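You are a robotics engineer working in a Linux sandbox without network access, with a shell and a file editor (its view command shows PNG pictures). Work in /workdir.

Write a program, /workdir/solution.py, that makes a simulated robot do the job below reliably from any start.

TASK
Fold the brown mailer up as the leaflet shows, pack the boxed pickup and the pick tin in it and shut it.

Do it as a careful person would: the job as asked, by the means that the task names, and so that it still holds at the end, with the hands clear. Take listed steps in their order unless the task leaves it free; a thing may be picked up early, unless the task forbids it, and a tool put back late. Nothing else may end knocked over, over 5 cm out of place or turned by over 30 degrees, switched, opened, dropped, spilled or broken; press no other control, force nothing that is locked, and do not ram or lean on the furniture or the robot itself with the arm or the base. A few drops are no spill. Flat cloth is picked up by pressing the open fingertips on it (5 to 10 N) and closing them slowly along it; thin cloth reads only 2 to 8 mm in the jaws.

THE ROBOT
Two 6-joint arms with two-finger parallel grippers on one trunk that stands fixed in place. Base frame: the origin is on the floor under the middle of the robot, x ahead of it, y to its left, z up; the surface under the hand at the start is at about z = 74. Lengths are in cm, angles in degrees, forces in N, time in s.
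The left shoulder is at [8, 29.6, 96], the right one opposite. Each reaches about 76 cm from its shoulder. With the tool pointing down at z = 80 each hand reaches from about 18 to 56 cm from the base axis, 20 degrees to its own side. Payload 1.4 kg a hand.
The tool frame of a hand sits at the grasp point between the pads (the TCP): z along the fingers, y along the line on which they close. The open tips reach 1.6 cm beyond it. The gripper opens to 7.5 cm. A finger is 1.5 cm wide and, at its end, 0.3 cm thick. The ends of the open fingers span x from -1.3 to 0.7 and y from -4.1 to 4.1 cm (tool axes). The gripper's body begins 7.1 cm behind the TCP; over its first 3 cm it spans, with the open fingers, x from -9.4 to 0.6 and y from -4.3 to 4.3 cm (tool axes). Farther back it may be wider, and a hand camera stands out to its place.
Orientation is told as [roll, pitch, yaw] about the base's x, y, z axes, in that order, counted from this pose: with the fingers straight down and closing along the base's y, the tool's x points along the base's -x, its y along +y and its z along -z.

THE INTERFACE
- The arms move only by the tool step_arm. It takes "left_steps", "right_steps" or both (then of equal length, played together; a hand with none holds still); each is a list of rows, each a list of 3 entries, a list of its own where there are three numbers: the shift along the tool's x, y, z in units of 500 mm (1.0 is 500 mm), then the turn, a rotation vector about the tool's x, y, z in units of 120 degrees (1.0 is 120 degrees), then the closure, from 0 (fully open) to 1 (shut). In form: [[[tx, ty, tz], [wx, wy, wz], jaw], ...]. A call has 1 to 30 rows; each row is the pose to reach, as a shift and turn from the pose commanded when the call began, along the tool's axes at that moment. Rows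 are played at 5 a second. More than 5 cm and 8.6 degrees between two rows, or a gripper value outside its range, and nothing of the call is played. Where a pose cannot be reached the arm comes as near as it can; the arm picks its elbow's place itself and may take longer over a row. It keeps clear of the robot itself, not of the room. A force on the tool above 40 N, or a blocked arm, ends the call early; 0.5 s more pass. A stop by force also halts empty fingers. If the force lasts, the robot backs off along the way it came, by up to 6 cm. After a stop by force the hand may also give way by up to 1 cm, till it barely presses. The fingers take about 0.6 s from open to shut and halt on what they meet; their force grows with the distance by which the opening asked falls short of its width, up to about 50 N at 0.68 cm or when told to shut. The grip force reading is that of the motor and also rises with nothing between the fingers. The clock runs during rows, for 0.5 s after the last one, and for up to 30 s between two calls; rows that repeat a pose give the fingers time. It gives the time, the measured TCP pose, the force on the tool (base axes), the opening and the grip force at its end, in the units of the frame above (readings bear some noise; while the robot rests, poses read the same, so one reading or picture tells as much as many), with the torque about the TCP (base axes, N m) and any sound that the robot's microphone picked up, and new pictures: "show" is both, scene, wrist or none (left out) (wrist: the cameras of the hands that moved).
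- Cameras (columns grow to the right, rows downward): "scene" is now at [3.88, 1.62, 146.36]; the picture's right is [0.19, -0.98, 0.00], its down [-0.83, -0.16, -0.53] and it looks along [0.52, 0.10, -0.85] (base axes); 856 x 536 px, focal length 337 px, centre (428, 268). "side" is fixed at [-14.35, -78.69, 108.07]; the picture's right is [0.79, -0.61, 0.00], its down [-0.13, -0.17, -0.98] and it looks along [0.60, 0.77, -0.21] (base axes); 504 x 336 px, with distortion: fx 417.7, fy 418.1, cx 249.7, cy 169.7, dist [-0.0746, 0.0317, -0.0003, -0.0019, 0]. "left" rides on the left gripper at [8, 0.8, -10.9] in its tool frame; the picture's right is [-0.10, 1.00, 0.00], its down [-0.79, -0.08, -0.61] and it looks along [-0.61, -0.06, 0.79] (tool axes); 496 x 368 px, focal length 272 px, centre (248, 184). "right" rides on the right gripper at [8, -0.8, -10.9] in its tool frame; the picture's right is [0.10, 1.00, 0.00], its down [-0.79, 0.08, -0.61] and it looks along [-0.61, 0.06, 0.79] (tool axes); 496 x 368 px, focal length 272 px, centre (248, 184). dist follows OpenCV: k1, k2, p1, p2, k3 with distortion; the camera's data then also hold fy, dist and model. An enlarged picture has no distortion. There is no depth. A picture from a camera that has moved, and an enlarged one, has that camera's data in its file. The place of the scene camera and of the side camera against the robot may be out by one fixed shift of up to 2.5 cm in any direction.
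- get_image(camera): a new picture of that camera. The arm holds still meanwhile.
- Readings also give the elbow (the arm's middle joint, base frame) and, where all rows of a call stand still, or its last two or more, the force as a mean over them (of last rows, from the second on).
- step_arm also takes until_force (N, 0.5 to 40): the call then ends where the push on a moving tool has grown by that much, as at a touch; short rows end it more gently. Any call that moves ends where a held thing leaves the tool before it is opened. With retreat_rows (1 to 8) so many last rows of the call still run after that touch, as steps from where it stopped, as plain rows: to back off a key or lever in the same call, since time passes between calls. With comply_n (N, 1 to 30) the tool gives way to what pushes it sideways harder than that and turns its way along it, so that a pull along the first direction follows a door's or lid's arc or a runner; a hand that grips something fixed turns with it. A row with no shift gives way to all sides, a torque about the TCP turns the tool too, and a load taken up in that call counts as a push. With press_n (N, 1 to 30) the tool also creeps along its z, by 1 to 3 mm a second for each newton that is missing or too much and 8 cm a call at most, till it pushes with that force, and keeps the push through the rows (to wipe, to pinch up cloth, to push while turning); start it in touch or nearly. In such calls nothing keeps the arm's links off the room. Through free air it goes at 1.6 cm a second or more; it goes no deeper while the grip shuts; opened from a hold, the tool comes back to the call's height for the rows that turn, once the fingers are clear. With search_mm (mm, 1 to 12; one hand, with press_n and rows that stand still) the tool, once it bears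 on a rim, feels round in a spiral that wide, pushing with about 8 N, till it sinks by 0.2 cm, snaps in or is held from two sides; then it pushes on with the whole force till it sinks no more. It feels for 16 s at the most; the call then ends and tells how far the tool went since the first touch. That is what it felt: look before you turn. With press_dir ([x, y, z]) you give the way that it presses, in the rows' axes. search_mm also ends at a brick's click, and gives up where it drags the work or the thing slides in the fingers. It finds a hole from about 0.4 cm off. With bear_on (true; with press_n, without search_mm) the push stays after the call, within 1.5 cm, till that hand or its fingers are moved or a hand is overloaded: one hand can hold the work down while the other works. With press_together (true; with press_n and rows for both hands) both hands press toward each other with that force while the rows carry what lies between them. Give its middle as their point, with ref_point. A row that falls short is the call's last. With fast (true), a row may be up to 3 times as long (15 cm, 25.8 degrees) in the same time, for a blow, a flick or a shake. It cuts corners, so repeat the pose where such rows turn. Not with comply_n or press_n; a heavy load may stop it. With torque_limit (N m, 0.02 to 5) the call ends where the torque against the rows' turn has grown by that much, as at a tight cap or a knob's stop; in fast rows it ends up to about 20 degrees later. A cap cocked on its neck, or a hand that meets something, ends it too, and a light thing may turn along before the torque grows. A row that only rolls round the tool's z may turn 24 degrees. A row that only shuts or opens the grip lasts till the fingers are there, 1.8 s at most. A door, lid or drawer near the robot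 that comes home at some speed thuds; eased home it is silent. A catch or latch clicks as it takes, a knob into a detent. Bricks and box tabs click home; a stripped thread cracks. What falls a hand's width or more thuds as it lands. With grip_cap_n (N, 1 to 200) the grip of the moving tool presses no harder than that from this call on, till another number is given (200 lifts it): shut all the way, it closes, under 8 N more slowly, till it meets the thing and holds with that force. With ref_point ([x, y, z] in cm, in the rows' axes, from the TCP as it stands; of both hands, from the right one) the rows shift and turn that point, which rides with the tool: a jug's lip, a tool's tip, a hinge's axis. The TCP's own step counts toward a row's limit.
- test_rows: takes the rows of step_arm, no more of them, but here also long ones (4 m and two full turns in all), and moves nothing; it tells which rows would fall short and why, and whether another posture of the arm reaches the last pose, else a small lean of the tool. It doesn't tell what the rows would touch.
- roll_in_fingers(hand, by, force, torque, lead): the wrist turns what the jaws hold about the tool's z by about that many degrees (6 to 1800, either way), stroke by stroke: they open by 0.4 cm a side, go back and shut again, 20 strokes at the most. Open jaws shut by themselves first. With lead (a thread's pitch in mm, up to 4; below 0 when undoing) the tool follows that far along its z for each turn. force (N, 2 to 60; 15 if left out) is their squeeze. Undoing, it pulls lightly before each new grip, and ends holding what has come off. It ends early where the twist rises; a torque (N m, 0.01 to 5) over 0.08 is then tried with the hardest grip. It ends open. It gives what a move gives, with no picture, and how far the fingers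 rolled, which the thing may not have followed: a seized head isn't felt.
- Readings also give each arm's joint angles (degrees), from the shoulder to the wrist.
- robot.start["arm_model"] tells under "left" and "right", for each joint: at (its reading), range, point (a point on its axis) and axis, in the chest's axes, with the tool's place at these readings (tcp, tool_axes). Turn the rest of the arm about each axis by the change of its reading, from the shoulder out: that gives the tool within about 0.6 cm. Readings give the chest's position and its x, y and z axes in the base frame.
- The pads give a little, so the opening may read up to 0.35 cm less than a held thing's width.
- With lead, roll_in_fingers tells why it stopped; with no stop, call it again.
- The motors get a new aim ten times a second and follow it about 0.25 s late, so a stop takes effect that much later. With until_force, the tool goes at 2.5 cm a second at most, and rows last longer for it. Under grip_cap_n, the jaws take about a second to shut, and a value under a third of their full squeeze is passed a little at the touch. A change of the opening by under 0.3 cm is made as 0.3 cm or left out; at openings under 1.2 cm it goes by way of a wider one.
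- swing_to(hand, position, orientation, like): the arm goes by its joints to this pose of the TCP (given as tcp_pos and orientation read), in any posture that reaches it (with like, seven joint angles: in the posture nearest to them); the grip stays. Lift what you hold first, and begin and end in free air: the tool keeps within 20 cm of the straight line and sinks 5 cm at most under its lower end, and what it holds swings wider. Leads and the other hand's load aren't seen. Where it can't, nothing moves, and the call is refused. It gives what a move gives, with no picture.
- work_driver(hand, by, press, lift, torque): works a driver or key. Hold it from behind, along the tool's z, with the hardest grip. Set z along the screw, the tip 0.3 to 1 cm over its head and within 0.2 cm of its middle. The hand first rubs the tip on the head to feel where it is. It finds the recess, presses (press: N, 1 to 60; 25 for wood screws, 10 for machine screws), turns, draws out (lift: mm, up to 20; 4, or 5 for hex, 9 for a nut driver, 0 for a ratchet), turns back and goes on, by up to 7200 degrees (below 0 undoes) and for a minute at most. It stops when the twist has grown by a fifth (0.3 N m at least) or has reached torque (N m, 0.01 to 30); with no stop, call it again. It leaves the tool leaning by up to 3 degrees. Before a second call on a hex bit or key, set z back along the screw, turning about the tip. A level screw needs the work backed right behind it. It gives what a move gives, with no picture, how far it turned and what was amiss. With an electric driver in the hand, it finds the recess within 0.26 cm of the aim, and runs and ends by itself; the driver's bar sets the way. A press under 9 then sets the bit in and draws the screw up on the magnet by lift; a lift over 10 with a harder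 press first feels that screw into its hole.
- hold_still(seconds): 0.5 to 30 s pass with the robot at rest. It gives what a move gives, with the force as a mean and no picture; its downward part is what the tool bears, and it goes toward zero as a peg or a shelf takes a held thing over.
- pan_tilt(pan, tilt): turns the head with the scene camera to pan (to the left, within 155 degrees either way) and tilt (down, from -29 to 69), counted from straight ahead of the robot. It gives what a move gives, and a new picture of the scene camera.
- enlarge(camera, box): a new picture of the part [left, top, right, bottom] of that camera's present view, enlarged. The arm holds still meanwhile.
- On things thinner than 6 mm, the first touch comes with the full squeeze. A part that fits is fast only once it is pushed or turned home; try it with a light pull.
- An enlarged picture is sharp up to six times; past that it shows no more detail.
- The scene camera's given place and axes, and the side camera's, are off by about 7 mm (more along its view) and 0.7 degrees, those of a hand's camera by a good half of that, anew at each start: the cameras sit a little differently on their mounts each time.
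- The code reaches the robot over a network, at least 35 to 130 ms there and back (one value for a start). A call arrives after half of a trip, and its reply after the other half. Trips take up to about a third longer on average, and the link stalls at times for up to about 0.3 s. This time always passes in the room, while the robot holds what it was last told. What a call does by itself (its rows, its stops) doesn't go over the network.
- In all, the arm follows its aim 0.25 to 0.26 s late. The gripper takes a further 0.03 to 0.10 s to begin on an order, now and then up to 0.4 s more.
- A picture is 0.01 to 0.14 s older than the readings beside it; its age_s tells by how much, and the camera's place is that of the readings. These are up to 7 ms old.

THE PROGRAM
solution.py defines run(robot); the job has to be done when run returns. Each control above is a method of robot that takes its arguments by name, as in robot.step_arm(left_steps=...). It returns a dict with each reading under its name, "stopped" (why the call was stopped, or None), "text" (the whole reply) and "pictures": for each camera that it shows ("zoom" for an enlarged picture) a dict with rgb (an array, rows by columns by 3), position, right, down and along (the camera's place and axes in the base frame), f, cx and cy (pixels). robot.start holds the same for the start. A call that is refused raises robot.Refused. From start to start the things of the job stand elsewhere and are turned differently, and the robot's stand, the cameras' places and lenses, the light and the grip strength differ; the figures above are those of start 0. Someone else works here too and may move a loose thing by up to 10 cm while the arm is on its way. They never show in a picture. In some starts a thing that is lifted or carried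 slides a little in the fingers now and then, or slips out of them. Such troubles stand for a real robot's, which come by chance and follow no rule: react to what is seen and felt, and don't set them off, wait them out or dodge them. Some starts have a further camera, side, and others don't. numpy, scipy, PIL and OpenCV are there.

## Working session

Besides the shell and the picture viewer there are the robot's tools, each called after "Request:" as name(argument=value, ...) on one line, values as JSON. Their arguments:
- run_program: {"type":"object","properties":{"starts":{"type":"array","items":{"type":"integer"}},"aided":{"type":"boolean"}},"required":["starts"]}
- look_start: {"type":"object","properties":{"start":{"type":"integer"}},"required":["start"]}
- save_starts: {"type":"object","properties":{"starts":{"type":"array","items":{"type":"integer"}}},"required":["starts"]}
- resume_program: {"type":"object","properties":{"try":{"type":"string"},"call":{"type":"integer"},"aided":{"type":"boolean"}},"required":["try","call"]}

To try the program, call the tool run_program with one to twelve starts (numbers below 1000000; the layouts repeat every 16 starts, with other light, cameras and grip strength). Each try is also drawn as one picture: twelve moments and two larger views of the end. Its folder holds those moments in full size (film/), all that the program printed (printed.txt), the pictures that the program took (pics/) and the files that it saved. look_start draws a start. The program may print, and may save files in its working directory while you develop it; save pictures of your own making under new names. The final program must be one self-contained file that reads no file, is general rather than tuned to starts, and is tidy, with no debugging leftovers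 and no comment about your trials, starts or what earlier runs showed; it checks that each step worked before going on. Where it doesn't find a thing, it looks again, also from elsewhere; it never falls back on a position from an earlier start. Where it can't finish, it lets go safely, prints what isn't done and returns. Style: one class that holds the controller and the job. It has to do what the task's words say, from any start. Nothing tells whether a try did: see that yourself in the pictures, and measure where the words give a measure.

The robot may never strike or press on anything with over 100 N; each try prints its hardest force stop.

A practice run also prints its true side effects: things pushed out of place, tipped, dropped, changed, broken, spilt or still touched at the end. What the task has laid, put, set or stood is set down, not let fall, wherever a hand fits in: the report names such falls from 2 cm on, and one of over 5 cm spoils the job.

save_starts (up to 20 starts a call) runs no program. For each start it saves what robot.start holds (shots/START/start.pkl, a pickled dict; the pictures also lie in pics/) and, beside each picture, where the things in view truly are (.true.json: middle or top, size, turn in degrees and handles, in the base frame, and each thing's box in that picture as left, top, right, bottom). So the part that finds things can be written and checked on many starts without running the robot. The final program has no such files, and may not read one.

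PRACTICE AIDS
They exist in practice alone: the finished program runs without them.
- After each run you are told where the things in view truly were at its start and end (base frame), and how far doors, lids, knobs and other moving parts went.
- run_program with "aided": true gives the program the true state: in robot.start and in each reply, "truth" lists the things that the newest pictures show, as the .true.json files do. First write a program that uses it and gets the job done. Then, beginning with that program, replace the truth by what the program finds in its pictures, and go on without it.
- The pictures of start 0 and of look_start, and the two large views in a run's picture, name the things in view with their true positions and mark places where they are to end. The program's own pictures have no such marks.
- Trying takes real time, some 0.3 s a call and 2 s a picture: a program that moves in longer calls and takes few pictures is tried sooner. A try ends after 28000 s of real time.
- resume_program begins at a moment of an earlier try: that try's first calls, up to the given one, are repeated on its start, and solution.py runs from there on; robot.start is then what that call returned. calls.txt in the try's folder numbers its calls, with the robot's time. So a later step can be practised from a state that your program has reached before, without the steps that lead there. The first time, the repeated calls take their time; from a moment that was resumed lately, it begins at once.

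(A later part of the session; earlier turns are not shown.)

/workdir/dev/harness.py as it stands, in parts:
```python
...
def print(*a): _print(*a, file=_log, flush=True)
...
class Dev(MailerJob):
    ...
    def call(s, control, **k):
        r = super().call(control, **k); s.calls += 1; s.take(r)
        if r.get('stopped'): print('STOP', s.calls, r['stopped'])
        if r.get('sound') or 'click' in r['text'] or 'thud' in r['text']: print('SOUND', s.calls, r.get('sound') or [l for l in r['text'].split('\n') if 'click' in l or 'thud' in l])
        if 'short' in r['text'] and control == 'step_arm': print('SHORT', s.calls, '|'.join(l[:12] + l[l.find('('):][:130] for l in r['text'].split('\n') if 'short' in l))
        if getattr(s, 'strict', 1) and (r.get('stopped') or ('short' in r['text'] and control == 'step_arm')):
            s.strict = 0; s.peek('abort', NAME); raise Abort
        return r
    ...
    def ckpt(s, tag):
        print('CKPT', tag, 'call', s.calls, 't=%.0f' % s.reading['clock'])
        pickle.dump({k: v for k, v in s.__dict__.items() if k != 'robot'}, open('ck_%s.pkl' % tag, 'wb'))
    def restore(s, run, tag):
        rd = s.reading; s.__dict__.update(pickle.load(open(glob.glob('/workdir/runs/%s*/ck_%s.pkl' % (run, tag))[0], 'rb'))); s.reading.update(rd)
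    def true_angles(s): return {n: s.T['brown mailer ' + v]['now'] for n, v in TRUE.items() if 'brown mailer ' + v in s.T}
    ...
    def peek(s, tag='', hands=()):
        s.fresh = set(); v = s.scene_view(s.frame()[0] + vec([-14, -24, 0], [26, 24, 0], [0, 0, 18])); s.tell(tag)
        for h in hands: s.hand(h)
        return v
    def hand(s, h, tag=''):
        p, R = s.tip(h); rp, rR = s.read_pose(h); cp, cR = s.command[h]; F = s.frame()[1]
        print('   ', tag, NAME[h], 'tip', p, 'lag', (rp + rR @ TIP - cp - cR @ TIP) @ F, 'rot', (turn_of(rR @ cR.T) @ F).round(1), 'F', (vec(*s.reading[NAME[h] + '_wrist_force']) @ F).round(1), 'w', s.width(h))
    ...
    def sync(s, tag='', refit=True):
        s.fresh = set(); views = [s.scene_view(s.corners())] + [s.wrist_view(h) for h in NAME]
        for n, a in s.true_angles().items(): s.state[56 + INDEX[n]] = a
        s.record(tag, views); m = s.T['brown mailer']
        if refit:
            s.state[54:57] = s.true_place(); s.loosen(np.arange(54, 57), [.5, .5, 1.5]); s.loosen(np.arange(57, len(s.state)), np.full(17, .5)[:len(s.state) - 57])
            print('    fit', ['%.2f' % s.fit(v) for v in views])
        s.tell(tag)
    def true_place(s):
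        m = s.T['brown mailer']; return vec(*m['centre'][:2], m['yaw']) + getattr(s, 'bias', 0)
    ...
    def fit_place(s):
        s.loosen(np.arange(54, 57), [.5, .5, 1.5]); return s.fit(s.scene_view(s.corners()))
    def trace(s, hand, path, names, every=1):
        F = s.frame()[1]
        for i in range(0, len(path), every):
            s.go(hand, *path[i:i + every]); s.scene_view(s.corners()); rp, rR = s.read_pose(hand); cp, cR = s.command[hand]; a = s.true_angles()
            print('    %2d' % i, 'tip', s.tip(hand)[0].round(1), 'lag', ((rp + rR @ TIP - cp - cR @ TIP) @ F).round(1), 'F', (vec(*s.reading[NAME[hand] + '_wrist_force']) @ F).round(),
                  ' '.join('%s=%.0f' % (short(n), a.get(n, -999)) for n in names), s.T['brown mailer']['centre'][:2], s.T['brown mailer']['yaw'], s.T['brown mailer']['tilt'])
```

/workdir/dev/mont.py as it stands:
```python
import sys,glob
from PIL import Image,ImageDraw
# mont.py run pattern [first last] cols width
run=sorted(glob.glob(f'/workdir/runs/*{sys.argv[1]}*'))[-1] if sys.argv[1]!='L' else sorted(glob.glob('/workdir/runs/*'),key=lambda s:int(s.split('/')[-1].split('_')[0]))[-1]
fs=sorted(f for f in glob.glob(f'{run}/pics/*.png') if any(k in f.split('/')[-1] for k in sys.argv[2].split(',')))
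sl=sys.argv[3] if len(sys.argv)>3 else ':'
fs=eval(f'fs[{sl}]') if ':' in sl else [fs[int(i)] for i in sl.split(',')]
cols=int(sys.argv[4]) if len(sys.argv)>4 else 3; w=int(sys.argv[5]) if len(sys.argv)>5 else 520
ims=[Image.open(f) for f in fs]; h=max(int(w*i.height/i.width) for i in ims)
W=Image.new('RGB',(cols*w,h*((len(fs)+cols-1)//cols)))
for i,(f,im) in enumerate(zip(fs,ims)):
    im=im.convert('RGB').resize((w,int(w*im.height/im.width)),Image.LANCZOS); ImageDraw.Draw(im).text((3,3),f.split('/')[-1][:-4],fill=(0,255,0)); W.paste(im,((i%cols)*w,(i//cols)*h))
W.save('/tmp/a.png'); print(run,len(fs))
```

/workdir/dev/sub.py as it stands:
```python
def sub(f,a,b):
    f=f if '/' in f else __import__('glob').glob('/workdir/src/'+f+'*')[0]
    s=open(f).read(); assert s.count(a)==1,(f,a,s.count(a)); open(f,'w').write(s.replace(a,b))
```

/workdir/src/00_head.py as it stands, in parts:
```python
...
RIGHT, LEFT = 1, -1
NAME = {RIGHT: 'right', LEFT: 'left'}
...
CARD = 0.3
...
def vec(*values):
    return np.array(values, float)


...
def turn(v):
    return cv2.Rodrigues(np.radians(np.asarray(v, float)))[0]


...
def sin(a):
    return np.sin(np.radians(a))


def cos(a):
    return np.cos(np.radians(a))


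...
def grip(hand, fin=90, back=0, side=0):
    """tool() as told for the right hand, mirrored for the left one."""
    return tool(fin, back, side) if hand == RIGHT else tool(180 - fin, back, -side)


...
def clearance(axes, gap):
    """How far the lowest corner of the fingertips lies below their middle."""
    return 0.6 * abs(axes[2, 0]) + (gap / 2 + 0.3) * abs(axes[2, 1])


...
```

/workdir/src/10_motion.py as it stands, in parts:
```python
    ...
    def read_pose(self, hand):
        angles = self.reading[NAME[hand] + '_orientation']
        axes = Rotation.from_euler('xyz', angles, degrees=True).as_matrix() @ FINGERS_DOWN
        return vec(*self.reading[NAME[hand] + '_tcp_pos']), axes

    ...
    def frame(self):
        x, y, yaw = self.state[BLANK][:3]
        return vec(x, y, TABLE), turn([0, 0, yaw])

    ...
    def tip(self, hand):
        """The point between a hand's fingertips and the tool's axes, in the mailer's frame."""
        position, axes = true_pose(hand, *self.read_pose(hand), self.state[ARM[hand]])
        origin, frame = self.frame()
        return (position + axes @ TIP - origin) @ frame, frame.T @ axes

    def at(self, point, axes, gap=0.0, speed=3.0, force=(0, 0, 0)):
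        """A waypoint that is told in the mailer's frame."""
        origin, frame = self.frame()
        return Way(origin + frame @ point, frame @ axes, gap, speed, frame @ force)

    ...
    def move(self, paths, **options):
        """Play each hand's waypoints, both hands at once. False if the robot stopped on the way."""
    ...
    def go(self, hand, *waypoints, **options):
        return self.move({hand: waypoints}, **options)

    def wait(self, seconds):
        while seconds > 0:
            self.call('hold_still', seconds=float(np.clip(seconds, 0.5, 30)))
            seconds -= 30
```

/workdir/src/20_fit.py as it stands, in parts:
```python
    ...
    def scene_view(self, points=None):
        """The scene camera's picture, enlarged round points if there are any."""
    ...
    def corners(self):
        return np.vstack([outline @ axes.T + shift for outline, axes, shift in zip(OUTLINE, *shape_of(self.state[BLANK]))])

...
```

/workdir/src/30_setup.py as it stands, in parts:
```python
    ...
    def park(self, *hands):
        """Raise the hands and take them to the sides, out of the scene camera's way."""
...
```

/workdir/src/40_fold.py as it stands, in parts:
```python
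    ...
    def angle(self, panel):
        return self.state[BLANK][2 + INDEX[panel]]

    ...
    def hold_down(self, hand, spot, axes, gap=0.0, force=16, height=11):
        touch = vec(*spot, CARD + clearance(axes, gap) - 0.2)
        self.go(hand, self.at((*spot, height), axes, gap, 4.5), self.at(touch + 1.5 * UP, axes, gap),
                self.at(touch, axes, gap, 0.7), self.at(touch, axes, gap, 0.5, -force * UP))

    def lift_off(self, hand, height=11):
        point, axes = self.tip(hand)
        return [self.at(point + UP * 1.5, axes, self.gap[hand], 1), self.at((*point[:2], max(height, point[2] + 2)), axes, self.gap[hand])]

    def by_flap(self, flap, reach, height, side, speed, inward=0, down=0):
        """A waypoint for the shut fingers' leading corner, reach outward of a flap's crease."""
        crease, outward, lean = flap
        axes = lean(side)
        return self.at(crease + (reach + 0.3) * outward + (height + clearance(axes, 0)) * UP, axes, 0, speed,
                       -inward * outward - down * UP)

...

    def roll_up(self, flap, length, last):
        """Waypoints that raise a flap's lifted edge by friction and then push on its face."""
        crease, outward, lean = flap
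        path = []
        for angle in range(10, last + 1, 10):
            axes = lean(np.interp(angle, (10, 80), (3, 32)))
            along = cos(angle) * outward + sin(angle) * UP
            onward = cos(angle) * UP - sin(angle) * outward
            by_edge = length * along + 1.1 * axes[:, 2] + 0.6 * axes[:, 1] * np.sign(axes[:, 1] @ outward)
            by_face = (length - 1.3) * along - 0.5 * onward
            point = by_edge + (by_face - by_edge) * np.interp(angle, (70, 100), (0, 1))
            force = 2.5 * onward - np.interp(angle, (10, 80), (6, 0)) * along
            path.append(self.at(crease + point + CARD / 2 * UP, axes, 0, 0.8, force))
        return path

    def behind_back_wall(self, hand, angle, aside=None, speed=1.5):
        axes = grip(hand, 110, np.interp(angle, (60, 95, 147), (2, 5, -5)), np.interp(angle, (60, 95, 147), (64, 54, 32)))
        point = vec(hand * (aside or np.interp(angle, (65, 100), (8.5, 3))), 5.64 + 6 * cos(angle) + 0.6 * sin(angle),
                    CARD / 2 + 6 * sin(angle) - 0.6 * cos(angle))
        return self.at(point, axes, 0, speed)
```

Request:
resume_program(try="023_start13", call=93, aided=true)

```text
start 13: the program crashed; ended at 177 s after 72 calls; force stops 0; side effects: none; picture: runs/026_start13/film.png
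truly, at the start (base frame, cm): brown mailer middle [35.2, -3.3, 74.1], turned -79.0 degrees; boxed pickup middle [46.8, 24.4, 75.3], turned -12.0 degrees; brown mailer inside top [35.6, -3.2, 74.3], turned -79.0 degrees; pick tin middle [36.5, -35.6, 74.8], turned 139.0 degrees; brown mailer left outer wall middle [32.9, 9.3, 74.1], turned to -0.0 degrees (shut 90.0, open 0.0); brown mailer left wall top middle [32.2, 13.0, 74.1], turned to 0.0 degrees (shut 90.0, open 0.0); brown mailer left front ear middle [24.3, 6.4, 74.1], turned to -0.0 degrees (shut 90.0, open 0.0); brown mailer left inner wall middle [31.5, 16.6, 74.1], turned to 0.0 degrees (shut 90.0, open 0.0); brown mailer left back ear middle [41.9, 9.6, 74.1], turned to 0.0 degrees (shut 90.0, open 0.0); brown mailer front wall middle [26.3, -5.0, 74.1], turned to 0.0 degrees (shut 90.0, open 0.0); brown mailer back wall middle [44.2, -1.6, 74.1], turned to -0.0 degrees (shut 90.0, open 0.0); brown mailer right wall top middle [38.3, -19.6, 74.1], turned to 0.0 degrees (shut 90.0, open 0.0); brown mailer right inner wall middle [38.9, -23.3, 74.1], turned to 0.0 degrees (shut 90.0, open 0.0); brown mailer right front ear middle [28.5, -16.3, 74.1], turned to -0.0 degrees (shut 90.0, open 0.0); brown mailer right outer wall middle [37.6, -15.9, 74.1], turned to -0.0 degrees (shut 90.0, open 0.0); brown mailer left lid wing middle [51.0, 10.6, 74.1], turned to 0.0 degrees (shut 90.0, open 0.0)
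truly, at the end (base frame, cm): brown mailer middle [37.8, -0.3, 74.1], turned -86.0 degrees; boxed pickup middle [46.8, 24.4, 75.3], turned -12.0 degrees; brown mailer inside top [38.2, -0.3, 74.3], turned -86.0 degrees; pick tin middle [36.5, -35.6, 74.8], turned 139.0 degrees; brown mailer left inner wall middle [36.5, 20.0, 74.2], turned to 0.0 degrees (shut 90.0, open 0.0); brown mailer right inner wall middle [39.0, -20.6, 74.2], turned to 0.0 degrees (shut 90.0, open 0.0); brown mailer left wall top middle [36.8, 16.3, 74.2], turned to 0.1 degrees (shut 90.0, open 0.0); brown mailer right wall top middle [38.8, -16.8, 74.2], turned to 0.1 degrees (shut 90.0, open 0.0); brown mailer right front ear middle [29.6, -12.3, 74.2], turned to 0.0 degrees (shut 90.0, open 0.0); brown mailer left outer wall middle [37.0, 12.5, 74.2], turned to 0.0 degrees (shut 90.0, open 0.0); brown mailer right outer wall middle [38.6, -13.1, 74.2], turned to 0.0 degrees (shut 90.0, open 0.0); brown mailer left front ear middle [28.1, 10.7, 74.2], turned to 0.0 degrees (shut 90.0, open 0.0); brown mailer left back ear middle [44.8, 11.7, 76.8], turned to 0.0 degrees (shut 90.0, open 0.0); brown mailer left lid wing middle [50.4, 11.3, 83.9], turned to 0.0 degrees (shut 90.0, open 0.0); brown mailer right back ear middle [46.1, -11.3, 76.8], turned to 1.3 degrees (shut 90.0, open 0.0); brown mailer right lid wing middle [51.1, -10.1, 84.3], turned to 16.9 degrees (shut 90.0, open 0.0)
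truly, parts that move: brown mailer left outer wall turns from 90 (shut) to 0 (open) degrees: -0 at the start, -0 to -0 on the way, 0 at the end; brown mailer left wall top turns from 90 (shut) to 0 (open) degrees: 0 at the start, 0 to 0.1 on the way, 0.1 at the end; brown mailer left front ear turns from 90 (shut) to 0 (open) degrees: -0 at the start, -0 to -0 on the way, 0 at the end; brown mailer left inner wall turns from 90 (shut) to 0 (open) degrees: 0 at the start, 0 to 0 on the way, 0 at the end; brown mailer left back ear turns from 90 (shut) to 0 (open) degrees: 0 at the start, 0 to 0 on the way, 0 at the end; brown mailer front wall turns from 90 (shut) to 0 (open) degrees: 0 at the start, 0 to 0.3 on the way, 0.3 at the end; brown mailer back wall turns from 90 (shut) to 0 (open) degrees: -0 at the start, -0 to 56 on the way, 52 at the end; brown mailer right wall top turns from 90 (shut) to 0 (open) degrees: 0 at the start, 0 to 0.1 on the way, 0.1 at the end
Traceback (most recent call last):
  File "solution.py", line 757, in run
    try: _run(robot)
         ~~~~^^^^^^^
  File "solution.py", line 746, in run
    d.move({k:d.lift_off(k,13) for k in NAME}); d.park(); d.sync('front'); d.ckpt('front')
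                                                                           ~~~~~~^^^^^^^^^
  File "solution.py", line 692, in ckpt
    pickle.dump({k: v for k, v in s.__dict__.items() if k != 'robot'}, open('ck_%s.pkl' % tag, 'wb'))
    ~~~~~~~~~~~^^^^^^^^^^^^^^^^^^^^^^^^^^^^^^^^^^^^^^^^^^^^^^^^^^^^^^^^^^^^^^^^^^^^^^^^^^^^^^^^^^^^^^
AttributeError: Can't get local object 'run.<locals>.fol'
```

```bash
cd /workdir; dev/l; python3 dev/mont.py L right 1:7 3 496
```

```text
== runs/026_start13
slid       t=112 [37.5, -0.3, 74.2] -87.0 0 back?=52 lid?=-1 tuck?=-2 Rbe=1 Rw=17
[ 39.89  -0.15 -87.3 ]
    fit ['0.76', '0.73', '0.69']
slid2      t=116 [37.5, -0.3, 74.2] -87.0 0 back?=52 lid?=-1 tuck?=-2 Rbe=1 Rw=17
CKPT slid call 101 t=116
hold       t=121 [37.5, -0.3, 74.1] -87.0 0 back=52 tuck?=-2 Rbe=1 Rw=17
     left tip [2.08 2.2  0.21] lag [1.61 0.33 1.57] rot [ 0.  -4.9  0.3] F [-2.  -1.5 19.1] w 0.0
    bite right tip [  2.84 -12.07   0.4 ] lag [ 0.92 -3.68 -0.24] rot [-8.9 -1.3 -0.2] F [  4.  -10.7   5.8] w 0.0
     0 tip [ 1.4 -8.8  2.5] lag [ 0.1 -0.7 -0. ] F [-1. -1. -2.] front=0 [37.8, -0.3] -86.0 0
     0 tip [ 1.6 -8.3  3.6] lag [ 0.1 -0.2  0.2] F [-1. -0. -2.] front=0 [37.8, -0.3] -86.0 0
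     0 tip [ 1.8 -8.1  4.4] lag [-0.1 -0.1  0.2] F [ 0. -0. -3.] front=0 [37.8, -0.3] -86.0 0
     0 tip [ 2.2 -7.9  5. ] lag [ 0.1 -0.1  0.1] F [-1.  1. -2.] front=0 [37.8, -0.3] -86.0 0
     0 tip [ 2.2 -7.9  5. ] lag [ 0.1 -0.1  0.1] F [-1.  1. -2.] front=0 [37.8, -0.3] -86.0 0
pried      t=137 [37.8, -0.3, 74.1] -86.0 0 back=52 tuck?=-2 Rbe=1 Rw=17
     0 tip [  1.  -10.2   1.7] lag [-0.  -0.2  0.3] F [ 1. -1.  1.] front=0 [37.8, -0.3] -86.0 0
     1 tip [  1.3 -10.1   2.6] lag [ 0.1 -0.1  0.2] F [-0.  1. -2.] front=0 [37.8, -0.3] -86.0 0
     2 tip [  1.5 -10.    3.5] lag [ 0.  -0.1  0.1] F [-1.  1. -2.] front=0 [37.8, -0.3] -86.0 0
     3 tip [ 1.8 -9.7  4.3] lag [ 0.1 -0.1  0.1] F [-2.  2. -1.] front=0 [37.8, -0.3] -86.0 0
     4 tip [ 1.8 -9.1  5.1] lag [ 0.1 -0.2  0.2] F [-1.  2.  0.] front=0 [37.8, -0.3] -86.0 0
     5 tip [ 1.8 -8.3  5.7] lag [ 0.  -0.2  0.2] F [-1.  2. -0.] front=0 [37.8, -0.3] -86.0 0
     6 tip [ 1.9 -7.3  6.2] lag [ 0.1 -0.2  0.2] F [-2.  2. -2.] front=0 [37.8, -0.3] -86.0 0
     7 tip [ 2.  -6.1  6.6] lag [ 0.1 -0.1  0.3] F [-2.  1.  0.] front=0 [37.8, -0.3] -86.0 0
     8 tip [ 2.2 -5.3  6.6] lag [-0.  -0.1  0.3] F [ 1. -2.  0.] front=0 [37.8, -0.3] -86.0 0
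     9 tip [ 2.5 -4.6  6.4] lag [ 0.1 -0.1  0.2] F [ 1. -2.  1.] front=0 [37.8, -0.3] -86.0 0
    10 tip [ 2.5 -3.7  6.3] lag [-0.1 -0.   0.4] F [ 1. -2.  0.] front=0 [37.8, -0.3] -86.0 0
    11 tip [ 2.6 -2.9  5.8] lag [-0.  -0.   0.4] F [ 1. -2.  1.] front=0 [37.8, -0.3] -86.0 0
    12 tip [ 2.8 -2.3  5. ] lag [ 0.1 -0.1  0.3] F [-0. -2.  1.] front=0 [37.8, -0.3] -86.0 0
    13 tip [ 2.7 -1.7  4.3] lag [-0.1 -0.   0.3] F [ 1. -2. -0.] front=0 [37.8, -0.3] -86.0 0
    14 tip [ 3.  -1.3  3.3] lag [ 0.1 -0.1  0.2] F [ 2. -2.  2.] front=0 [37.8, -0.3] -86.0 0
rest       t=171 [37.8, -0.3, 74.1] -86.0 0 back=52 tuck?=-2 Rbe=1 Rw=17
    fit ['0.80', '0.74', '0.69']
front      t=176 [37.8, -0.3, 74.1] -86.0 0 back?=52 tuck?=-1 Rbe=1 Rw=17
CKPT front call 165 t=176
Traceback (most recent call last):
  File "solution.py", line 757, in run
    try: _run(robot)
         ~~~~^^^^^^^
  File "solution.py", line 746, in run
    d.move({k:d.lift_off(k,13) for k in NAME}); d.park(); d.sync('front'); d.ckpt('front')
                                                                           ~~~~~~^^^^^^^^^
  File "solution.py", line 692, in ckpt
    pickle.dump({k: v for k, v in s.__dict__.items() if k != 'robot'}, open('ck_%s.pkl' % tag, 'wb'))
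    ~~~~~~~~~~~^^^^^^^^^^^^^^^^^^^^^^^^^^^^^^^^^^^^^^^^^^^^^^^^^^^^^^^^^^^^^^^^^^^^^^^^^^^^^^^^^^^^^^
AttributeError: Can't get local object 'run.<locals>.fol'
/workdir/runs/026_start13 6
```

View /tmp/a.png

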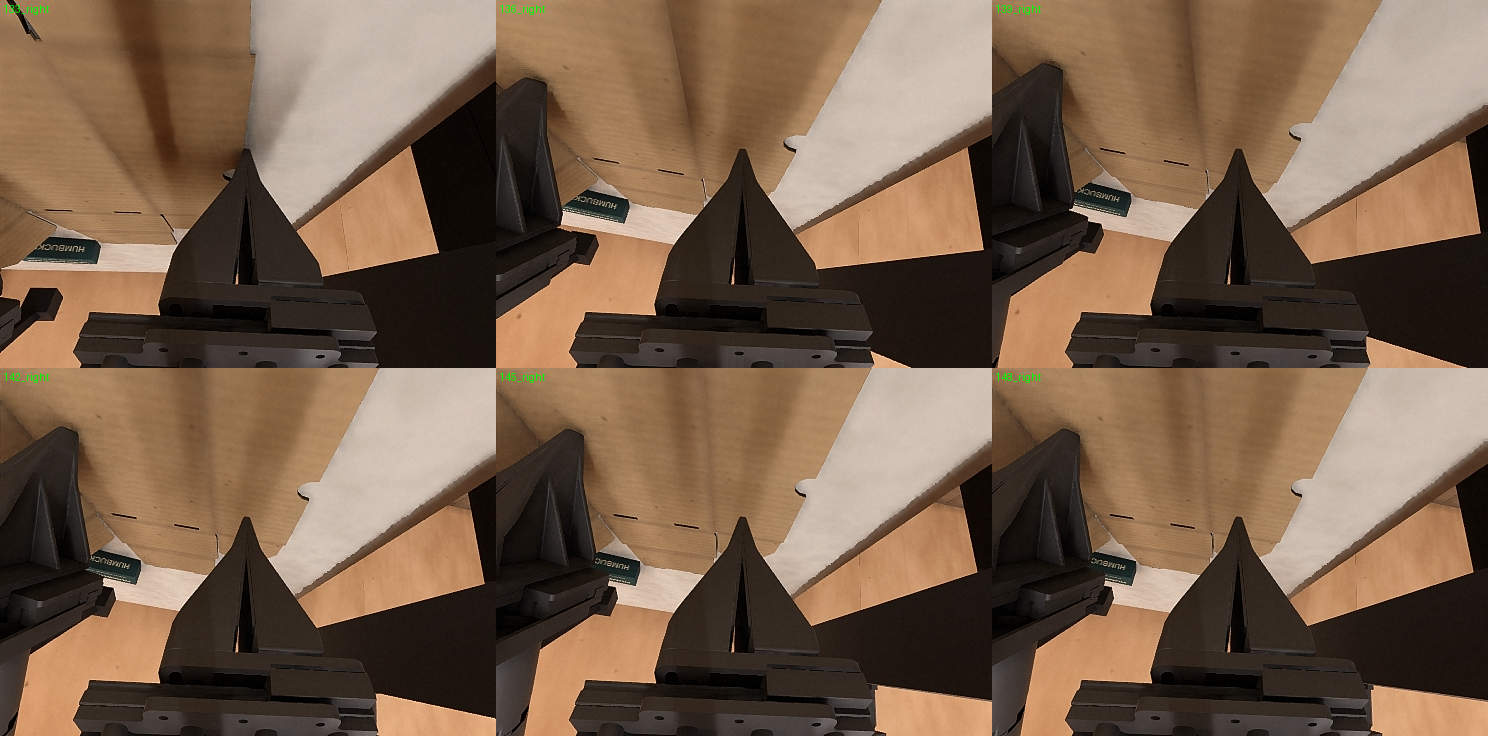

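```bash
cd /workdir; cat > dev/e13.py <<'EOF'
def run(robot):
    d=Dev(robot); d.restore('026','slid'); h=RIGHT
    d.hold_down(-h,(2.5*h,2.5),grip(-h,180,30,8)); d.fit_place()
    def z(t):
        d.call('enlarge',camera='right',box=[196,112,296,186]); d.scene_view(d.corners()); rp,rR=d.read_pose(h)
        print('  ',t,'tip',d.tip(h)[0],'F',(vec(*d.reading['right_wrist_force'])@d.frame()[1]).round(),'front',d.true_angles()['front'],d.T['brown mailer']['centre'][:2])
    for back,side,f in ((30,-3,9),(12,5,7)):
        print(back,side,f)
        flap=(vec(2.5*h,-5.64,0),vec(0,-1,0),lambda sd:grip(h,180,back,-sd)); L=6.81
        d.go(h,d.by_flap(flap,7.7,8,0,4.5),d.by_flap(flap,L+.9,1.5,side,3),d.by_flap(flap,L+.9,-.1,side,.5,0,5)); z('down')
        d.go(h,d.by_flap(flap,L-.4,-.15,side,.5,f/2,4)); z('half')
        d.go(h,d.by_flap(flap,L-.4,-.15,side,.5,f,4)); z('bite')
        for hh,dn in ((-.15,0),(.1,-1),(.4,-2)):
            d.go(h,d.by_flap(flap,L-.4,hh,side,.3,f,dn)); z('lift')
        d.go(h,d.by_flap(flap,L+1.5,2,side,1)); d.fit_place()
EOF
dev/mk e13
```

```text
(no output)
```

Request:
resume_program(try="026_start13", call=101, aided=true)

```text
start 13: the program ran to its end; ended at 147 s after 42 calls; force stops 0; side effects: spares box is still touched; picture: runs/027_start13/film.png
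truly, at the start (base frame, cm): brown mailer middle [35.2, -3.3, 74.1], turned -79.0 degrees; boxed pickup middle [46.8, 24.4, 75.3], turned -12.0 degrees; brown mailer inside top [35.6, -3.2, 74.3], turned -79.0 degrees; pick tin middle [36.5, -35.6, 74.8], turned 139.0 degrees; brown mailer left outer wall middle [32.9, 9.3, 74.1], turned to -0.0 degrees (shut 90.0, open 0.0); brown mailer left wall top middle [32.2, 13.0, 74.1], turned to 0.0 degrees (shut 90.0, open 0.0); brown mailer left front ear middle [24.3, 6.4, 74.1], turned to -0.0 degrees (shut 90.0, open 0.0); brown mailer left inner wall middle [31.5, 16.6, 74.1], turned to 0.0 degrees (shut 90.0, open 0.0); brown mailer left back ear middle [41.9, 9.6, 74.1], turned to 0.0 degrees (shut 90.0, open 0.0); brown mailer front wall middle [26.3, -5.0, 74.1], turned to 0.0 degrees (shut 90.0, open 0.0); brown mailer back wall middle [44.2, -1.6, 74.1], turned to -0.0 degrees (shut 90.0, open 0.0); brown mailer right wall top middle [38.3, -19.6, 74.1], turned to 0.0 degrees (shut 90.0, open 0.0); brown mailer right inner wall middle [38.9, -23.3, 74.1], turned to 0.0 degrees (shut 90.0, open 0.0); brown mailer right front ear middle [28.5, -16.3, 74.1], turned to -0.0 degrees (shut 90.0, open 0.0); brown mailer right outer wall middle [37.6, -15.9, 74.1], turned to -0.0 degrees (shut 90.0, open 0.0); brown mailer left lid wing middle [51.0, 10.6, 74.1], turned to 0.0 degrees (shut 90.0, open 0.0)
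truly, at the end (base frame, cm): brown mailer middle [38.0, -0.2, 74.1], turned -87.0 degrees; boxed pickup middle [46.8, 24.4, 75.3], turned -12.0 degrees; brown mailer inside top [38.4, -0.2, 74.3], turned -87.0 degrees; pick tin middle [36.5, -35.6, 74.8], turned 139.0 degrees; brown mailer back wall middle [45.8, 0.2, 76.9], turned to 52.1 degrees (shut 90.0, open 0.0); brown mailer front wall middle [28.9, -0.7, 74.2], turned to 0.9 degrees (shut 90.0, open 0.0); brown mailer right front ear middle [29.7, -12.2, 74.2], turned to 0.0 degrees (shut 90.0, open 0.0); brown mailer right back ear middle [46.3, -11.3, 76.8], turned to 1.3 degrees (shut 90.0, open 0.0); brown mailer right outer wall middle [38.7, -13.0, 74.2], turned to 0.0 degrees (shut 90.0, open 0.0); brown mailer lid middle [51.3, 0.5, 83.9], turned to -0.5 degrees (shut 90.0, open 0.0); brown mailer left back ear middle [45.0, 11.7, 76.8], turned to 0.0 degrees (shut 90.0, open 0.0); brown mailer left outer wall middle [37.3, 12.6, 74.2], turned to 0.0 degrees (shut 90.0, open 0.0); brown mailer right wall top middle [38.9, -16.8, 74.2], turned to 0.1 degrees (shut 90.0, open 0.0); brown mailer left front ear middle [28.4, 10.8, 74.2], turned to 0.0 degrees (shut 90.0, open 0.0); brown mailer right lid wing middle [51.3, -10.2, 84.3], turned to 16.9 degrees (shut 90.0, open 0.0); brown mailer left lid wing middle [50.7, 11.3, 83.9], turned to 0.0 degrees (shut 90.0, open 0.0)
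truly, parts that move: brown mailer left outer wall turns from 90 (shut) to 0 (open) degrees: -0 at the start, -0 to -0 on the way, 0 at the end; brown mailer left wall top turns from 90 (shut) to 0 (open) degrees: 0 at the start, 0 to 0.1 on the way, 0.1 at the end; brown mailer left front ear turns from 90 (shut) to 0 (open) degrees: -0 at the start, -0 to -0 on the way, 0 at the end; brown mailer left inner wall turns from 90 (shut) to 0 (open) degrees: 0 at the start, 0 to 0 on the way, 0 at the end; brown mailer left back ear turns from 90 (shut) to 0 (open) degrees: 0 at the start, 0 to 0 on the way, 0 at the end; brown mailer front wall turns from 90 (shut) to 0 (open) degrees: 0 at the start, 0 to 4.8 on the way, 0.9 at the end; brown mailer back wall turns from 90 (shut) to 0 (open) degrees: -0 at the start, -0 to 56 on the way, 52.1 at the end; brown mailer right wall top turns from 90 (shut) to 0 (open) degrees: 0 at the start, 0 to 0.1 on the way, 0.1 at the end
```

```bash
cd /workdir; dev/l; python3 dev/mont.py L zoom 1,3,5,7,9,11,14,16,18,20,22,24 6 260
```

```text
== runs/027_start13
30 -3 9
   down tip [  3.11 -14.07   0.28] F [1. 1. 9.] front 0.0 [37.5, -0.3]
   half tip [  2.92 -12.55   0.25] F [ 2. -8.  6.] front -0.0 [37.5, -0.3]
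   bite tip [  2.85 -12.39   0.3 ] F [  1. -10.   0.] front 0.0 [37.5, -0.3]
   lift tip [  2.81 -11.92   0.47] F [-2. -5. -1.] front 0.7 [37.9, -0.2]
   lift tip [  2.77 -11.94   0.65] F [ 3. -7. -2.] front 2.2 [37.9, -0.2]
   lift tip [  2.74 -11.87   0.95] F [ 3. -7. -3.] front 4.8 [38.0, -0.2]
12 5 7
   down tip [  2.79 -14.1    0.2 ] F [0. 1. 0.] front 0.2 [38.0, -0.2]
   half tip [  2.51 -12.51   0.24] F [ 1. -3.  0.] front 0.0 [38.0, -0.2]
   bite tip [  2.49 -12.42   0.24] F [ 1. -9.  1.] front 0.2 [38.0, -0.2]
   lift tip [  2.46 -12.41   0.32] F [-1. -6.  0.] front 0.4 [38.0, -0.2]
   lift tip [  2.44 -12.38   0.53] F [-0. -7. -2.] front 2.1 [38.0, -0.2]
   lift tip [  1.68 -10.03   1.41] F [-2.  2. -2.] front 0.9 [38.0, -0.2]
/workdir/runs/027_start13 12
```

View /tmp/a.png

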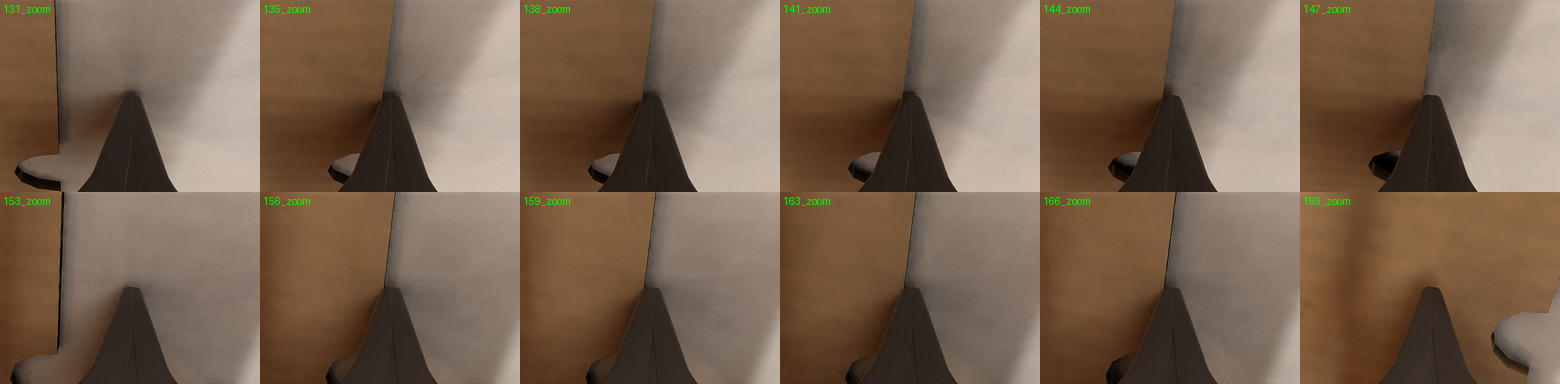

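```bash
cd /workdir
python3 - <<'EOF'
exec(open('dev/sub.py').read())
sub('40','''    def behind_back_wall(self, hand, angle, aside=None, speed=1.5):
        axes = grip(hand, 110, np.interp(angle, (60, 95, 147), (2, 5, -5)), np.interp(angle, (60, 95, 147), (64, 54, 32)))
        point = vec(hand * (aside or np.interp(angle, (65, 100), (8.5, 3))), 5.64 + 6 * cos(angle) + 0.6 * sin(angle),
                    CARD / 2 + 6 * sin(angle) - 0.6 * cos(angle))
        return self.at(point, axes, 0, speed)''','''    def behind_back_wall(self, hand, angle, aside=None, tilt=0, speed=1.5):
        """A waypoint behind the back wall at angle, with the floor tilted up about the front crease."""
        lean = angle + tilt
        axes = grip(hand, 110, np.interp(lean, (60, 95, 147), (2, 5, -5)), np.interp(lean, (60, 95, 147), (64, 54, 32)))
        point = vec(hand * (aside or np.interp(angle, (65, 100), (8.5, 3))), 11.28 + 6 * cos(angle) + 0.6 * sin(angle),
                    6 * sin(angle) - 0.6 * cos(angle))
        return self.at(turn([tilt, 0, 0]) @ point + (0, -5.64, CARD / 2), axes, 0, speed)''')
sub('40',"def roll_up(self, flap, length, last):","def roll_up(self, flap, length, first, last):")
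sub('40',"for angle in range(10, last + 1, 10):\n            axes = lean(np.interp(angle, (10, 80), (3, 32)))","for angle in np.linspace(first, last, 14):\n            axes = lean(np.interp(angle, (15, 70), (12, 32)))")
sub('40',"1.1 * axes[:, 2] + 0.6 * axes[:, 1]","min(1.6, length * sin(angle) - 0.5) * axes[:, 2] + 0.7 * axes[:, 1]")
sub('40',"np.interp(angle, (70, 100), (0, 1))","np.interp(angle, (60, 90), (0, 1))")
sub('40',"np.interp(angle, (10, 80), (6, 0))","np.interp(angle, (10, 70), (4, 0))")
EOF
cat > dev/e14.py <<'EOF'
def run(robot):
    d=Dev(robot); d.restore('026','slid'); h=RIGHT; b=d.angle('back')
    d.hold_down(-h,(6*h,-8.3),grip(-h,180,35,-8)); d.fit_place(); d.peek('hold',(-h,))
    w=d.behind_back_wall(h,b-8,17); d.go(h,w._replace(point=w.point+vec(0,-3*h,6),speed=4),w,d.behind_back_wall(h,b-8))
    path=[d.behind_back_wall(h,b+min(10,t/2),8.5,t) for t in range(0,51,10)]
    d.trace(h,path,['front','back','lid',('wing',h)]); d.wait(10)
    d.go(h,*path[-2:0:-1]); d.go(h,d.behind_back_wall(h,b-5,8.5,10),d.behind_back_wall(h,b-5,19,10)); d.peek('let')
    d.park(h); d.go(-h,*d.lift_off(-h)); d.sync('tilted'); d.ckpt('tilted')
    d.hold_down(-h,(2.5*h,2.5),grip(-h,180,30,8)); d.fit_place(); d.peek('hold',(-h,))
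    flap=(vec(2.5*h,-5.64,0),vec(0,-1,0),lambda sd:grip(h,180,30,-sd))
    path=d.roll_up(flap,6.81,d.angle('front'),150)
    d.go(h,d.by_flap(flap,8,11,8,4.5),d.by_flap(flap,8,.8,12,2))
    d.trace(h,path,['front'])
    d.wait(10); d.go(h,*path[-2:5:-1]); d.go(h,d.by_flap(flap,3,6,30,2)); d.peek('rest')
    d.move({k:d.lift_off(k,13) for k in NAME}); d.park(); d.sync('front'); d.ckpt('front')
    d.hold_down(-h,(-18*h,0),grip(-h,180,40,0),7.5,22); d.fit_place(); d.peek('hold',(-h,)); b=d.angle('back')
    w=d.behind_back_wall(h,b-8,17); d.go(h,w._replace(point=w.point+vec(0,-3*h,6),speed=4),w,d.behind_back_wall(h,b-8))
    d.trace(h,[d.behind_back_wall(h,a) for a in (60,75,90,100,110,120,130,140,148)],['back','lid','front'])
    d.hand(-h); d.wait(10)
    d.go(h,*[d.behind_back_wall(h,a) for a in (135,120,100,85,70)]); d.peek('rest')
    p,R=d.tip(h); d.go(h,d.at(p+vec(14*h,0,3),grip(h,90,0,45)))
    d.move({k:d.lift_off(k) for k in NAME}); d.park(); d.sync('B'); d.ckpt('B')
EOF
dev/mk e14
```

```text
(no output)
```

Request:
resume_program(try="026_start13", call=101, aided=true)

```text
start 13: the program ran to its end; ended at 124 s after 5 calls; force stops 0; side effects: spares box front is still touched; picture: runs/028_start13/film.png
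truly, at the start (base frame, cm): brown mailer middle [35.2, -3.3, 74.1], turned -79.0 degrees; boxed pickup middle [46.8, 24.4, 75.3], turned -12.0 degrees; brown mailer inside top [35.6, -3.2, 74.3], turned -79.0 degrees; pick tin middle [36.5, -35.6, 74.8], turned 139.0 degrees; brown mailer left outer wall middle [32.9, 9.3, 74.1], turned to -0.0 degrees (shut 90.0, open 0.0); brown mailer left wall top middle [32.2, 13.0, 74.1], turned to 0.0 degrees (shut 90.0, open 0.0); brown mailer left front ear middle [24.3, 6.4, 74.1], turned to -0.0 degrees (shut 90.0, open 0.0); brown mailer left inner wall middle [31.5, 16.6, 74.1], turned to 0.0 degrees (shut 90.0, open 0.0); brown mailer left back ear middle [41.9, 9.6, 74.1], turned to 0.0 degrees (shut 90.0, open 0.0); brown mailer front wall middle [26.3, -5.0, 74.1], turned to 0.0 degrees (shut 90.0, open 0.0); brown mailer back wall middle [44.2, -1.6, 74.1], turned to -0.0 degrees (shut 90.0, open 0.0); brown mailer right wall top middle [38.3, -19.6, 74.1], turned to 0.0 degrees (shut 90.0, open 0.0); brown mailer right inner wall middle [38.9, -23.3, 74.1], turned to 0.0 degrees (shut 90.0, open 0.0); brown mailer right front ear middle [28.5, -16.3, 74.1], turned to -0.0 degrees (shut 90.0, open 0.0); brown mailer right outer wall middle [37.6, -15.9, 74.1], turned to -0.0 degrees (shut 90.0, open 0.0); brown mailer left lid wing middle [51.0, 10.6, 74.1], turned to 0.0 degrees (shut 90.0, open 0.0)
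truly, at the end (base frame, cm): brown mailer middle [37.5, -0.3, 74.2], turned -87.0 degrees; boxed pickup middle [46.8, 24.4, 75.3], turned -12.0 degrees; brown mailer inside top [37.9, -0.3, 74.3], turned -87.0 degrees; pick tin middle [36.5, -35.6, 74.8], turned 139.0 degrees; brown mailer front wall middle [28.4, -0.8, 74.1], turned to -0.0 degrees (shut 90.0, open 0.0); brown mailer right front ear middle [29.2, -12.3, 74.2], turned to 0.0 degrees (shut 90.0, open 0.0); brown mailer right outer wall middle [38.2, -13.1, 74.1], turned to 0.0 degrees (shut 90.0, open 0.0); brown mailer right wall top middle [38.4, -16.9, 74.2], turned to 0.1 degrees (shut 90.0, open 0.0); brown mailer left front ear middle [27.9, 10.7, 74.2], turned to 0.0 degrees (shut 90.0, open 0.0); brown mailer back wall middle [45.2, 0.1, 76.9], turned to 52.0 degrees (shut 90.0, open 0.0); brown mailer right back ear middle [45.7, -11.4, 76.8], turned to 1.3 degrees (shut 90.0, open 0.0); brown mailer right inner wall middle [38.6, -20.6, 74.2], turned to 0.0 degrees (shut 90.0, open 0.0); brown mailer left outer wall middle [36.8, 12.5, 74.2], turned to -0.0 degrees (shut 90.0, open 0.0); brown mailer right lid wing middle [50.8, -10.2, 84.3], turned to 17.0 degrees (shut 90.0, open 0.0); brown mailer left wall top middle [36.5, 16.2, 74.2], turned to 0.1 degrees (shut 90.0, open 0.0); brown mailer left back ear middle [44.5, 11.6, 76.8], turned to 0.0 degrees (shut 90.0, open 0.0)
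truly, parts that move: brown mailer left outer wall turns from 90 (shut) to 0 (open) degrees: -0 at the start, -0 to -0 on the way, -0 at the end; brown mailer left wall top turns from 90 (shut) to 0 (open) degrees: 0 at the start, 0 to 0.1 on the way, 0.1 at the end; brown mailer left front ear turns from 90 (shut) to 0 (open) degrees: -0 at the start, -0 to -0 on the way, 0 at the end; brown mailer left inner wall turns from 90 (shut) to 0 (open) degrees: 0 at the start, 0 to 0 on the way, 0 at the end; brown mailer left back ear turns from 90 (shut) to 0 (open) degrees: 0 at the start, 0 to 0 on the way, 0 at the end; brown mailer front wall turns from 90 (shut) to 0 (open) degrees: 0 at the start, 0 to 0 on the way, -0 at the end; brown mailer back wall turns from 90 (shut) to 0 (open) degrees: -0 at the start, -0 to 52 on the way, 52 at the end; brown mailer right wall top turns from 90 (shut) to 0 (open) degrees: 0 at the start, 0 to 0.1 on the way, 0.1 at the end
```

```bash
cd /workdir; dev/l; python3 dev/mont.py L zoom 3:44:3 5 320
```

```text
== runs/028_start13
hold       t=122 [37.5, -0.3, 74.2] -87.0 0 back=52 lid?=-1 tuck?=-2 Rbe=1 Rw=17
     left tip [ 5.35 -8.84  0.19] lag [2.99 1.45 2.05] rot [ 3.2 -7.3 -0.5] F [-3.2 -2.1 20.1] w 0.0
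IK 104 right slack -54 [ -4.  89.  89. 224. -56. -51.]
SHORT 105 right hand o(row 4: joint 4 at its end (1 is at the shoulder); short by 2.0 cm and 4.0 degrees)
abort      t=124 [37.5, -0.3, 74.2] -87.0 0 back=52 lid?=-1 tuck?=-2 Rbe=1 Rw=17
     right tip [28.85  0.65 14.38] lag [-8.44  9.81 -4.31] rot [-5.3 26.   3.5] F [-1.7 -5.2  0.1] w 0.0
     left tip [ 5.36 -8.83  0.19] lag [3.01 1.46 2.05] rot [ 3.2 -7.4 -0.5] F [-2.8 -1.5 17.4] w 0.0Traceback (most recent call last):
  File "/workdir/dev/mont.py", line 9, in <module>
    ims=[Image.open(f) for f in fs]; h=max(int(w*i.height/i.width) for i in ims)
                                       ~~~^^^^^^^^^^^^^^^^^^^^^^^^^^^^^^^^^^^^^^
ValueError: max() iterable argument is empty
```

View /tmp/a.png

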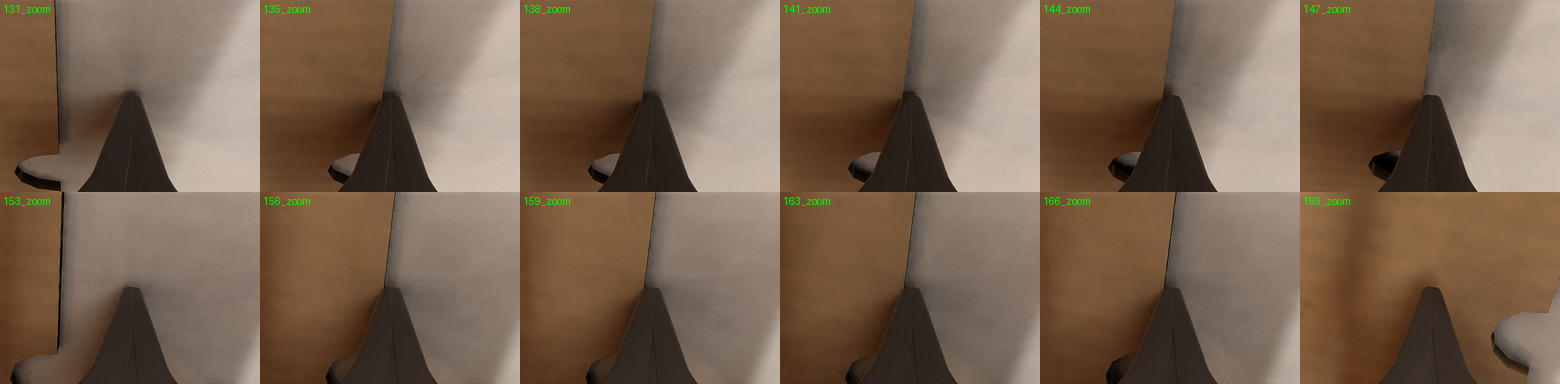

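```bash
cd /workdir; cat > dev/e13.py <<'EOF'
def run(robot):
    d=Dev(robot); d.restore('026','slid'); h=RIGHT; L=6.81
    for i,(back,side,f,sp,gap) in enumerate(((30,-3,9,.15,0),(30,-3,13,.5,0),(30,-10,9,.5,0),(30,-10,13,.15,0),(15,-3,13,.15,0),(15,-10,13,.5,0),(5,-3,13,.15,0),(38,-3,13,.15,0),
          (30,10,9,.5,7.5),(15,10,9,.5,7.5),(30,18,12,.15,7.5),(15,10,12,.15,7.5),(30,8,6,.3,4),(5,8,9,.3,4))):
        if i%4==0:
            if i: d.go(-h,*d.lift_off(-h,3))
            d.hold_down(-h,(2.5*h,3),grip(-h,180,33,8),force=24,height=11 if i==0 else 3)
        d.state[54:57]=d.true_place(); d.fit_place()
        A=grip(h,180,back,-side); off=A[:,1]*np.sign(A[1,1])*gap/2
        def W(r,z,speed,inw,dn): return d.at(vec(2.5,-5.64-r-(0 if gap else .3),z+clearance(A,0))+off,A,gap,speed,vec(0,inw,-dn))
        d.go(h,W(L+.9,3 if i else 9,4,0,0),W(L+.9,1.5,3,0,0),W(L+.9,-.1,.5,0,5),W(L-.4,-.15,.5,f,4))
        z0=d.tip(h)[0]-off
        d.go(h,W(L-.4,.2,sp,f,-.5),W(L-.45,.8,sp*1.5,f,-.5),W(L-.55,1.4,.5,f,0)); d.scene_view(d.corners())
        print(back,side,f,sp,gap,'bite',z0,'end',d.tip(h)[0]-off,'F',(vec(*d.reading['right_wrist_force'])@d.frame()[1]).round(),'front',d.true_angles()['front'],d.T['brown mailer']['centre'][:2])
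        d.go(h,W(L+1.5,2,1,0,0))
EOF
dev/mk e13
```

```text
(no output)
```

Request:
resume_program(try="026_start13", call=101, aided=true)

```text
start 13: the program ran to its end; ended at 182 s after 32 calls; force stops 0; side effects: spares box is still touched; spares box front is still touched; picture: runs/029_start13/film.png
truly, at the start (base frame, cm): brown mailer middle [35.2, -3.3, 74.1], turned -79.0 degrees; boxed pickup middle [46.8, 24.4, 75.3], turned -12.0 degrees; brown mailer inside top [35.6, -3.2, 74.3], turned -79.0 degrees; pick tin middle [36.5, -35.6, 74.8], turned 139.0 degrees; brown mailer left outer wall middle [32.9, 9.3, 74.1], turned to -0.0 degrees (shut 90.0, open 0.0); brown mailer left wall top middle [32.2, 13.0, 74.1], turned to 0.0 degrees (shut 90.0, open 0.0); brown mailer left front ear middle [24.3, 6.4, 74.1], turned to -0.0 degrees (shut 90.0, open 0.0); brown mailer left inner wall middle [31.5, 16.6, 74.1], turned to 0.0 degrees (shut 90.0, open 0.0); brown mailer left back ear middle [41.9, 9.6, 74.1], turned to 0.0 degrees (shut 90.0, open 0.0); brown mailer front wall middle [26.3, -5.0, 74.1], turned to 0.0 degrees (shut 90.0, open 0.0); brown mailer back wall middle [44.2, -1.6, 74.1], turned to -0.0 degrees (shut 90.0, open 0.0); brown mailer right wall top middle [38.3, -19.6, 74.1], turned to 0.0 degrees (shut 90.0, open 0.0); brown mailer right inner wall middle [38.9, -23.3, 74.1], turned to 0.0 degrees (shut 90.0, open 0.0); brown mailer right front ear middle [28.5, -16.3, 74.1], turned to -0.0 degrees (shut 90.0, open 0.0); brown mailer right outer wall middle [37.6, -15.9, 74.1], turned to -0.0 degrees (shut 90.0, open 0.0); brown mailer left lid wing middle [51.0, 10.6, 74.1], turned to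 0.0 degrees (shut 90.0, open 0.0)
truly, at the end (base frame, cm): brown mailer middle [37.9, -0.1, 74.1], turned -86.0 degrees; boxed pickup middle [46.8, 24.4, 75.3], turned -12.0 degrees; brown mailer inside top [38.3, -0.1, 74.3], turned -86.0 degrees; pick tin middle [36.5, -35.6, 74.8], turned 139.0 degrees; brown mailer front wall middle [28.9, -0.7, 74.2], turned to 1.2 degrees (shut 90.0, open 0.0); brown mailer back wall middle [45.7, 0.4, 76.9], turned to 52.0 degrees (shut 90.0, open 0.0); brown mailer right front ear middle [29.7, -12.2, 74.2], turned to 0.0 degrees (shut 90.0, open 0.0); brown mailer right back ear middle [46.3, -11.1, 76.8], turned to 1.3 degrees (shut 90.0, open 0.0); brown mailer right outer wall middle [38.8, -12.9, 74.2], turned to 0.0 degrees (shut 90.0, open 0.0); brown mailer lid middle [51.2, 0.8, 83.9], turned to -0.5 degrees (shut 90.0, open 0.0); brown mailer left back ear middle [44.8, 11.9, 76.8], turned to 0.0 degrees (shut 90.0, open 0.0); brown mailer left outer wall middle [37.0, 12.6, 74.2], turned to 0.1 degrees (shut 90.0, open 0.0); brown mailer left front ear middle [28.2, 10.7, 74.2], turned to 0.0 degrees (shut 90.0, open 0.0); brown mailer right wall top middle [39.0, -16.7, 74.2], turned to 0.1 degrees (shut 90.0, open 0.0); brown mailer right lid wing middle [51.3, -9.9, 84.3], turned to 16.9 degrees (shut 90.0, open 0.0); brown mailer left lid wing middle [50.4, 11.5, 83.9], turned to 0.0 degrees (shut 90.0, open 0.0)
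truly, parts that move: brown mailer left outer wall turns from 90 (shut) to 0 (open) degrees: -0 at the start, -0 to 0.1 on the way, 0.1 at the end; brown mailer left wall top turns from 90 (shut) to 0 (open) degrees: 0 at the start, 0 to 0.1 on the way, 0.1 at the end; brown mailer left front ear turns from 90 (shut) to 0 (open) degrees: -0 at the start, -0 to -0 on the way, 0 at the end; brown mailer left inner wall turns from 90 (shut) to 0 (open) degrees: 0 at the start, 0 to 0 on the way, 0 at the end; brown mailer left back ear turns from 90 (shut) to 0 (open) degrees: 0 at the start, 0 to 0 on the way, 0 at the end; brown mailer front wall turns from 90 (shut) to 0 (open) degrees: 0 at the start, 0 to 1.2 on the way, 1.2 at the end; brown mailer back wall turns from 90 (shut) to 0 (open) degrees: -0 at the start, -0 to 52.1 on the way, 52 at the end; brown mailer right wall top turns from 90 (shut) to 0 (open) degrees: 0 at the start, 0 to 0.1 on the way, 0.1 at the end
```

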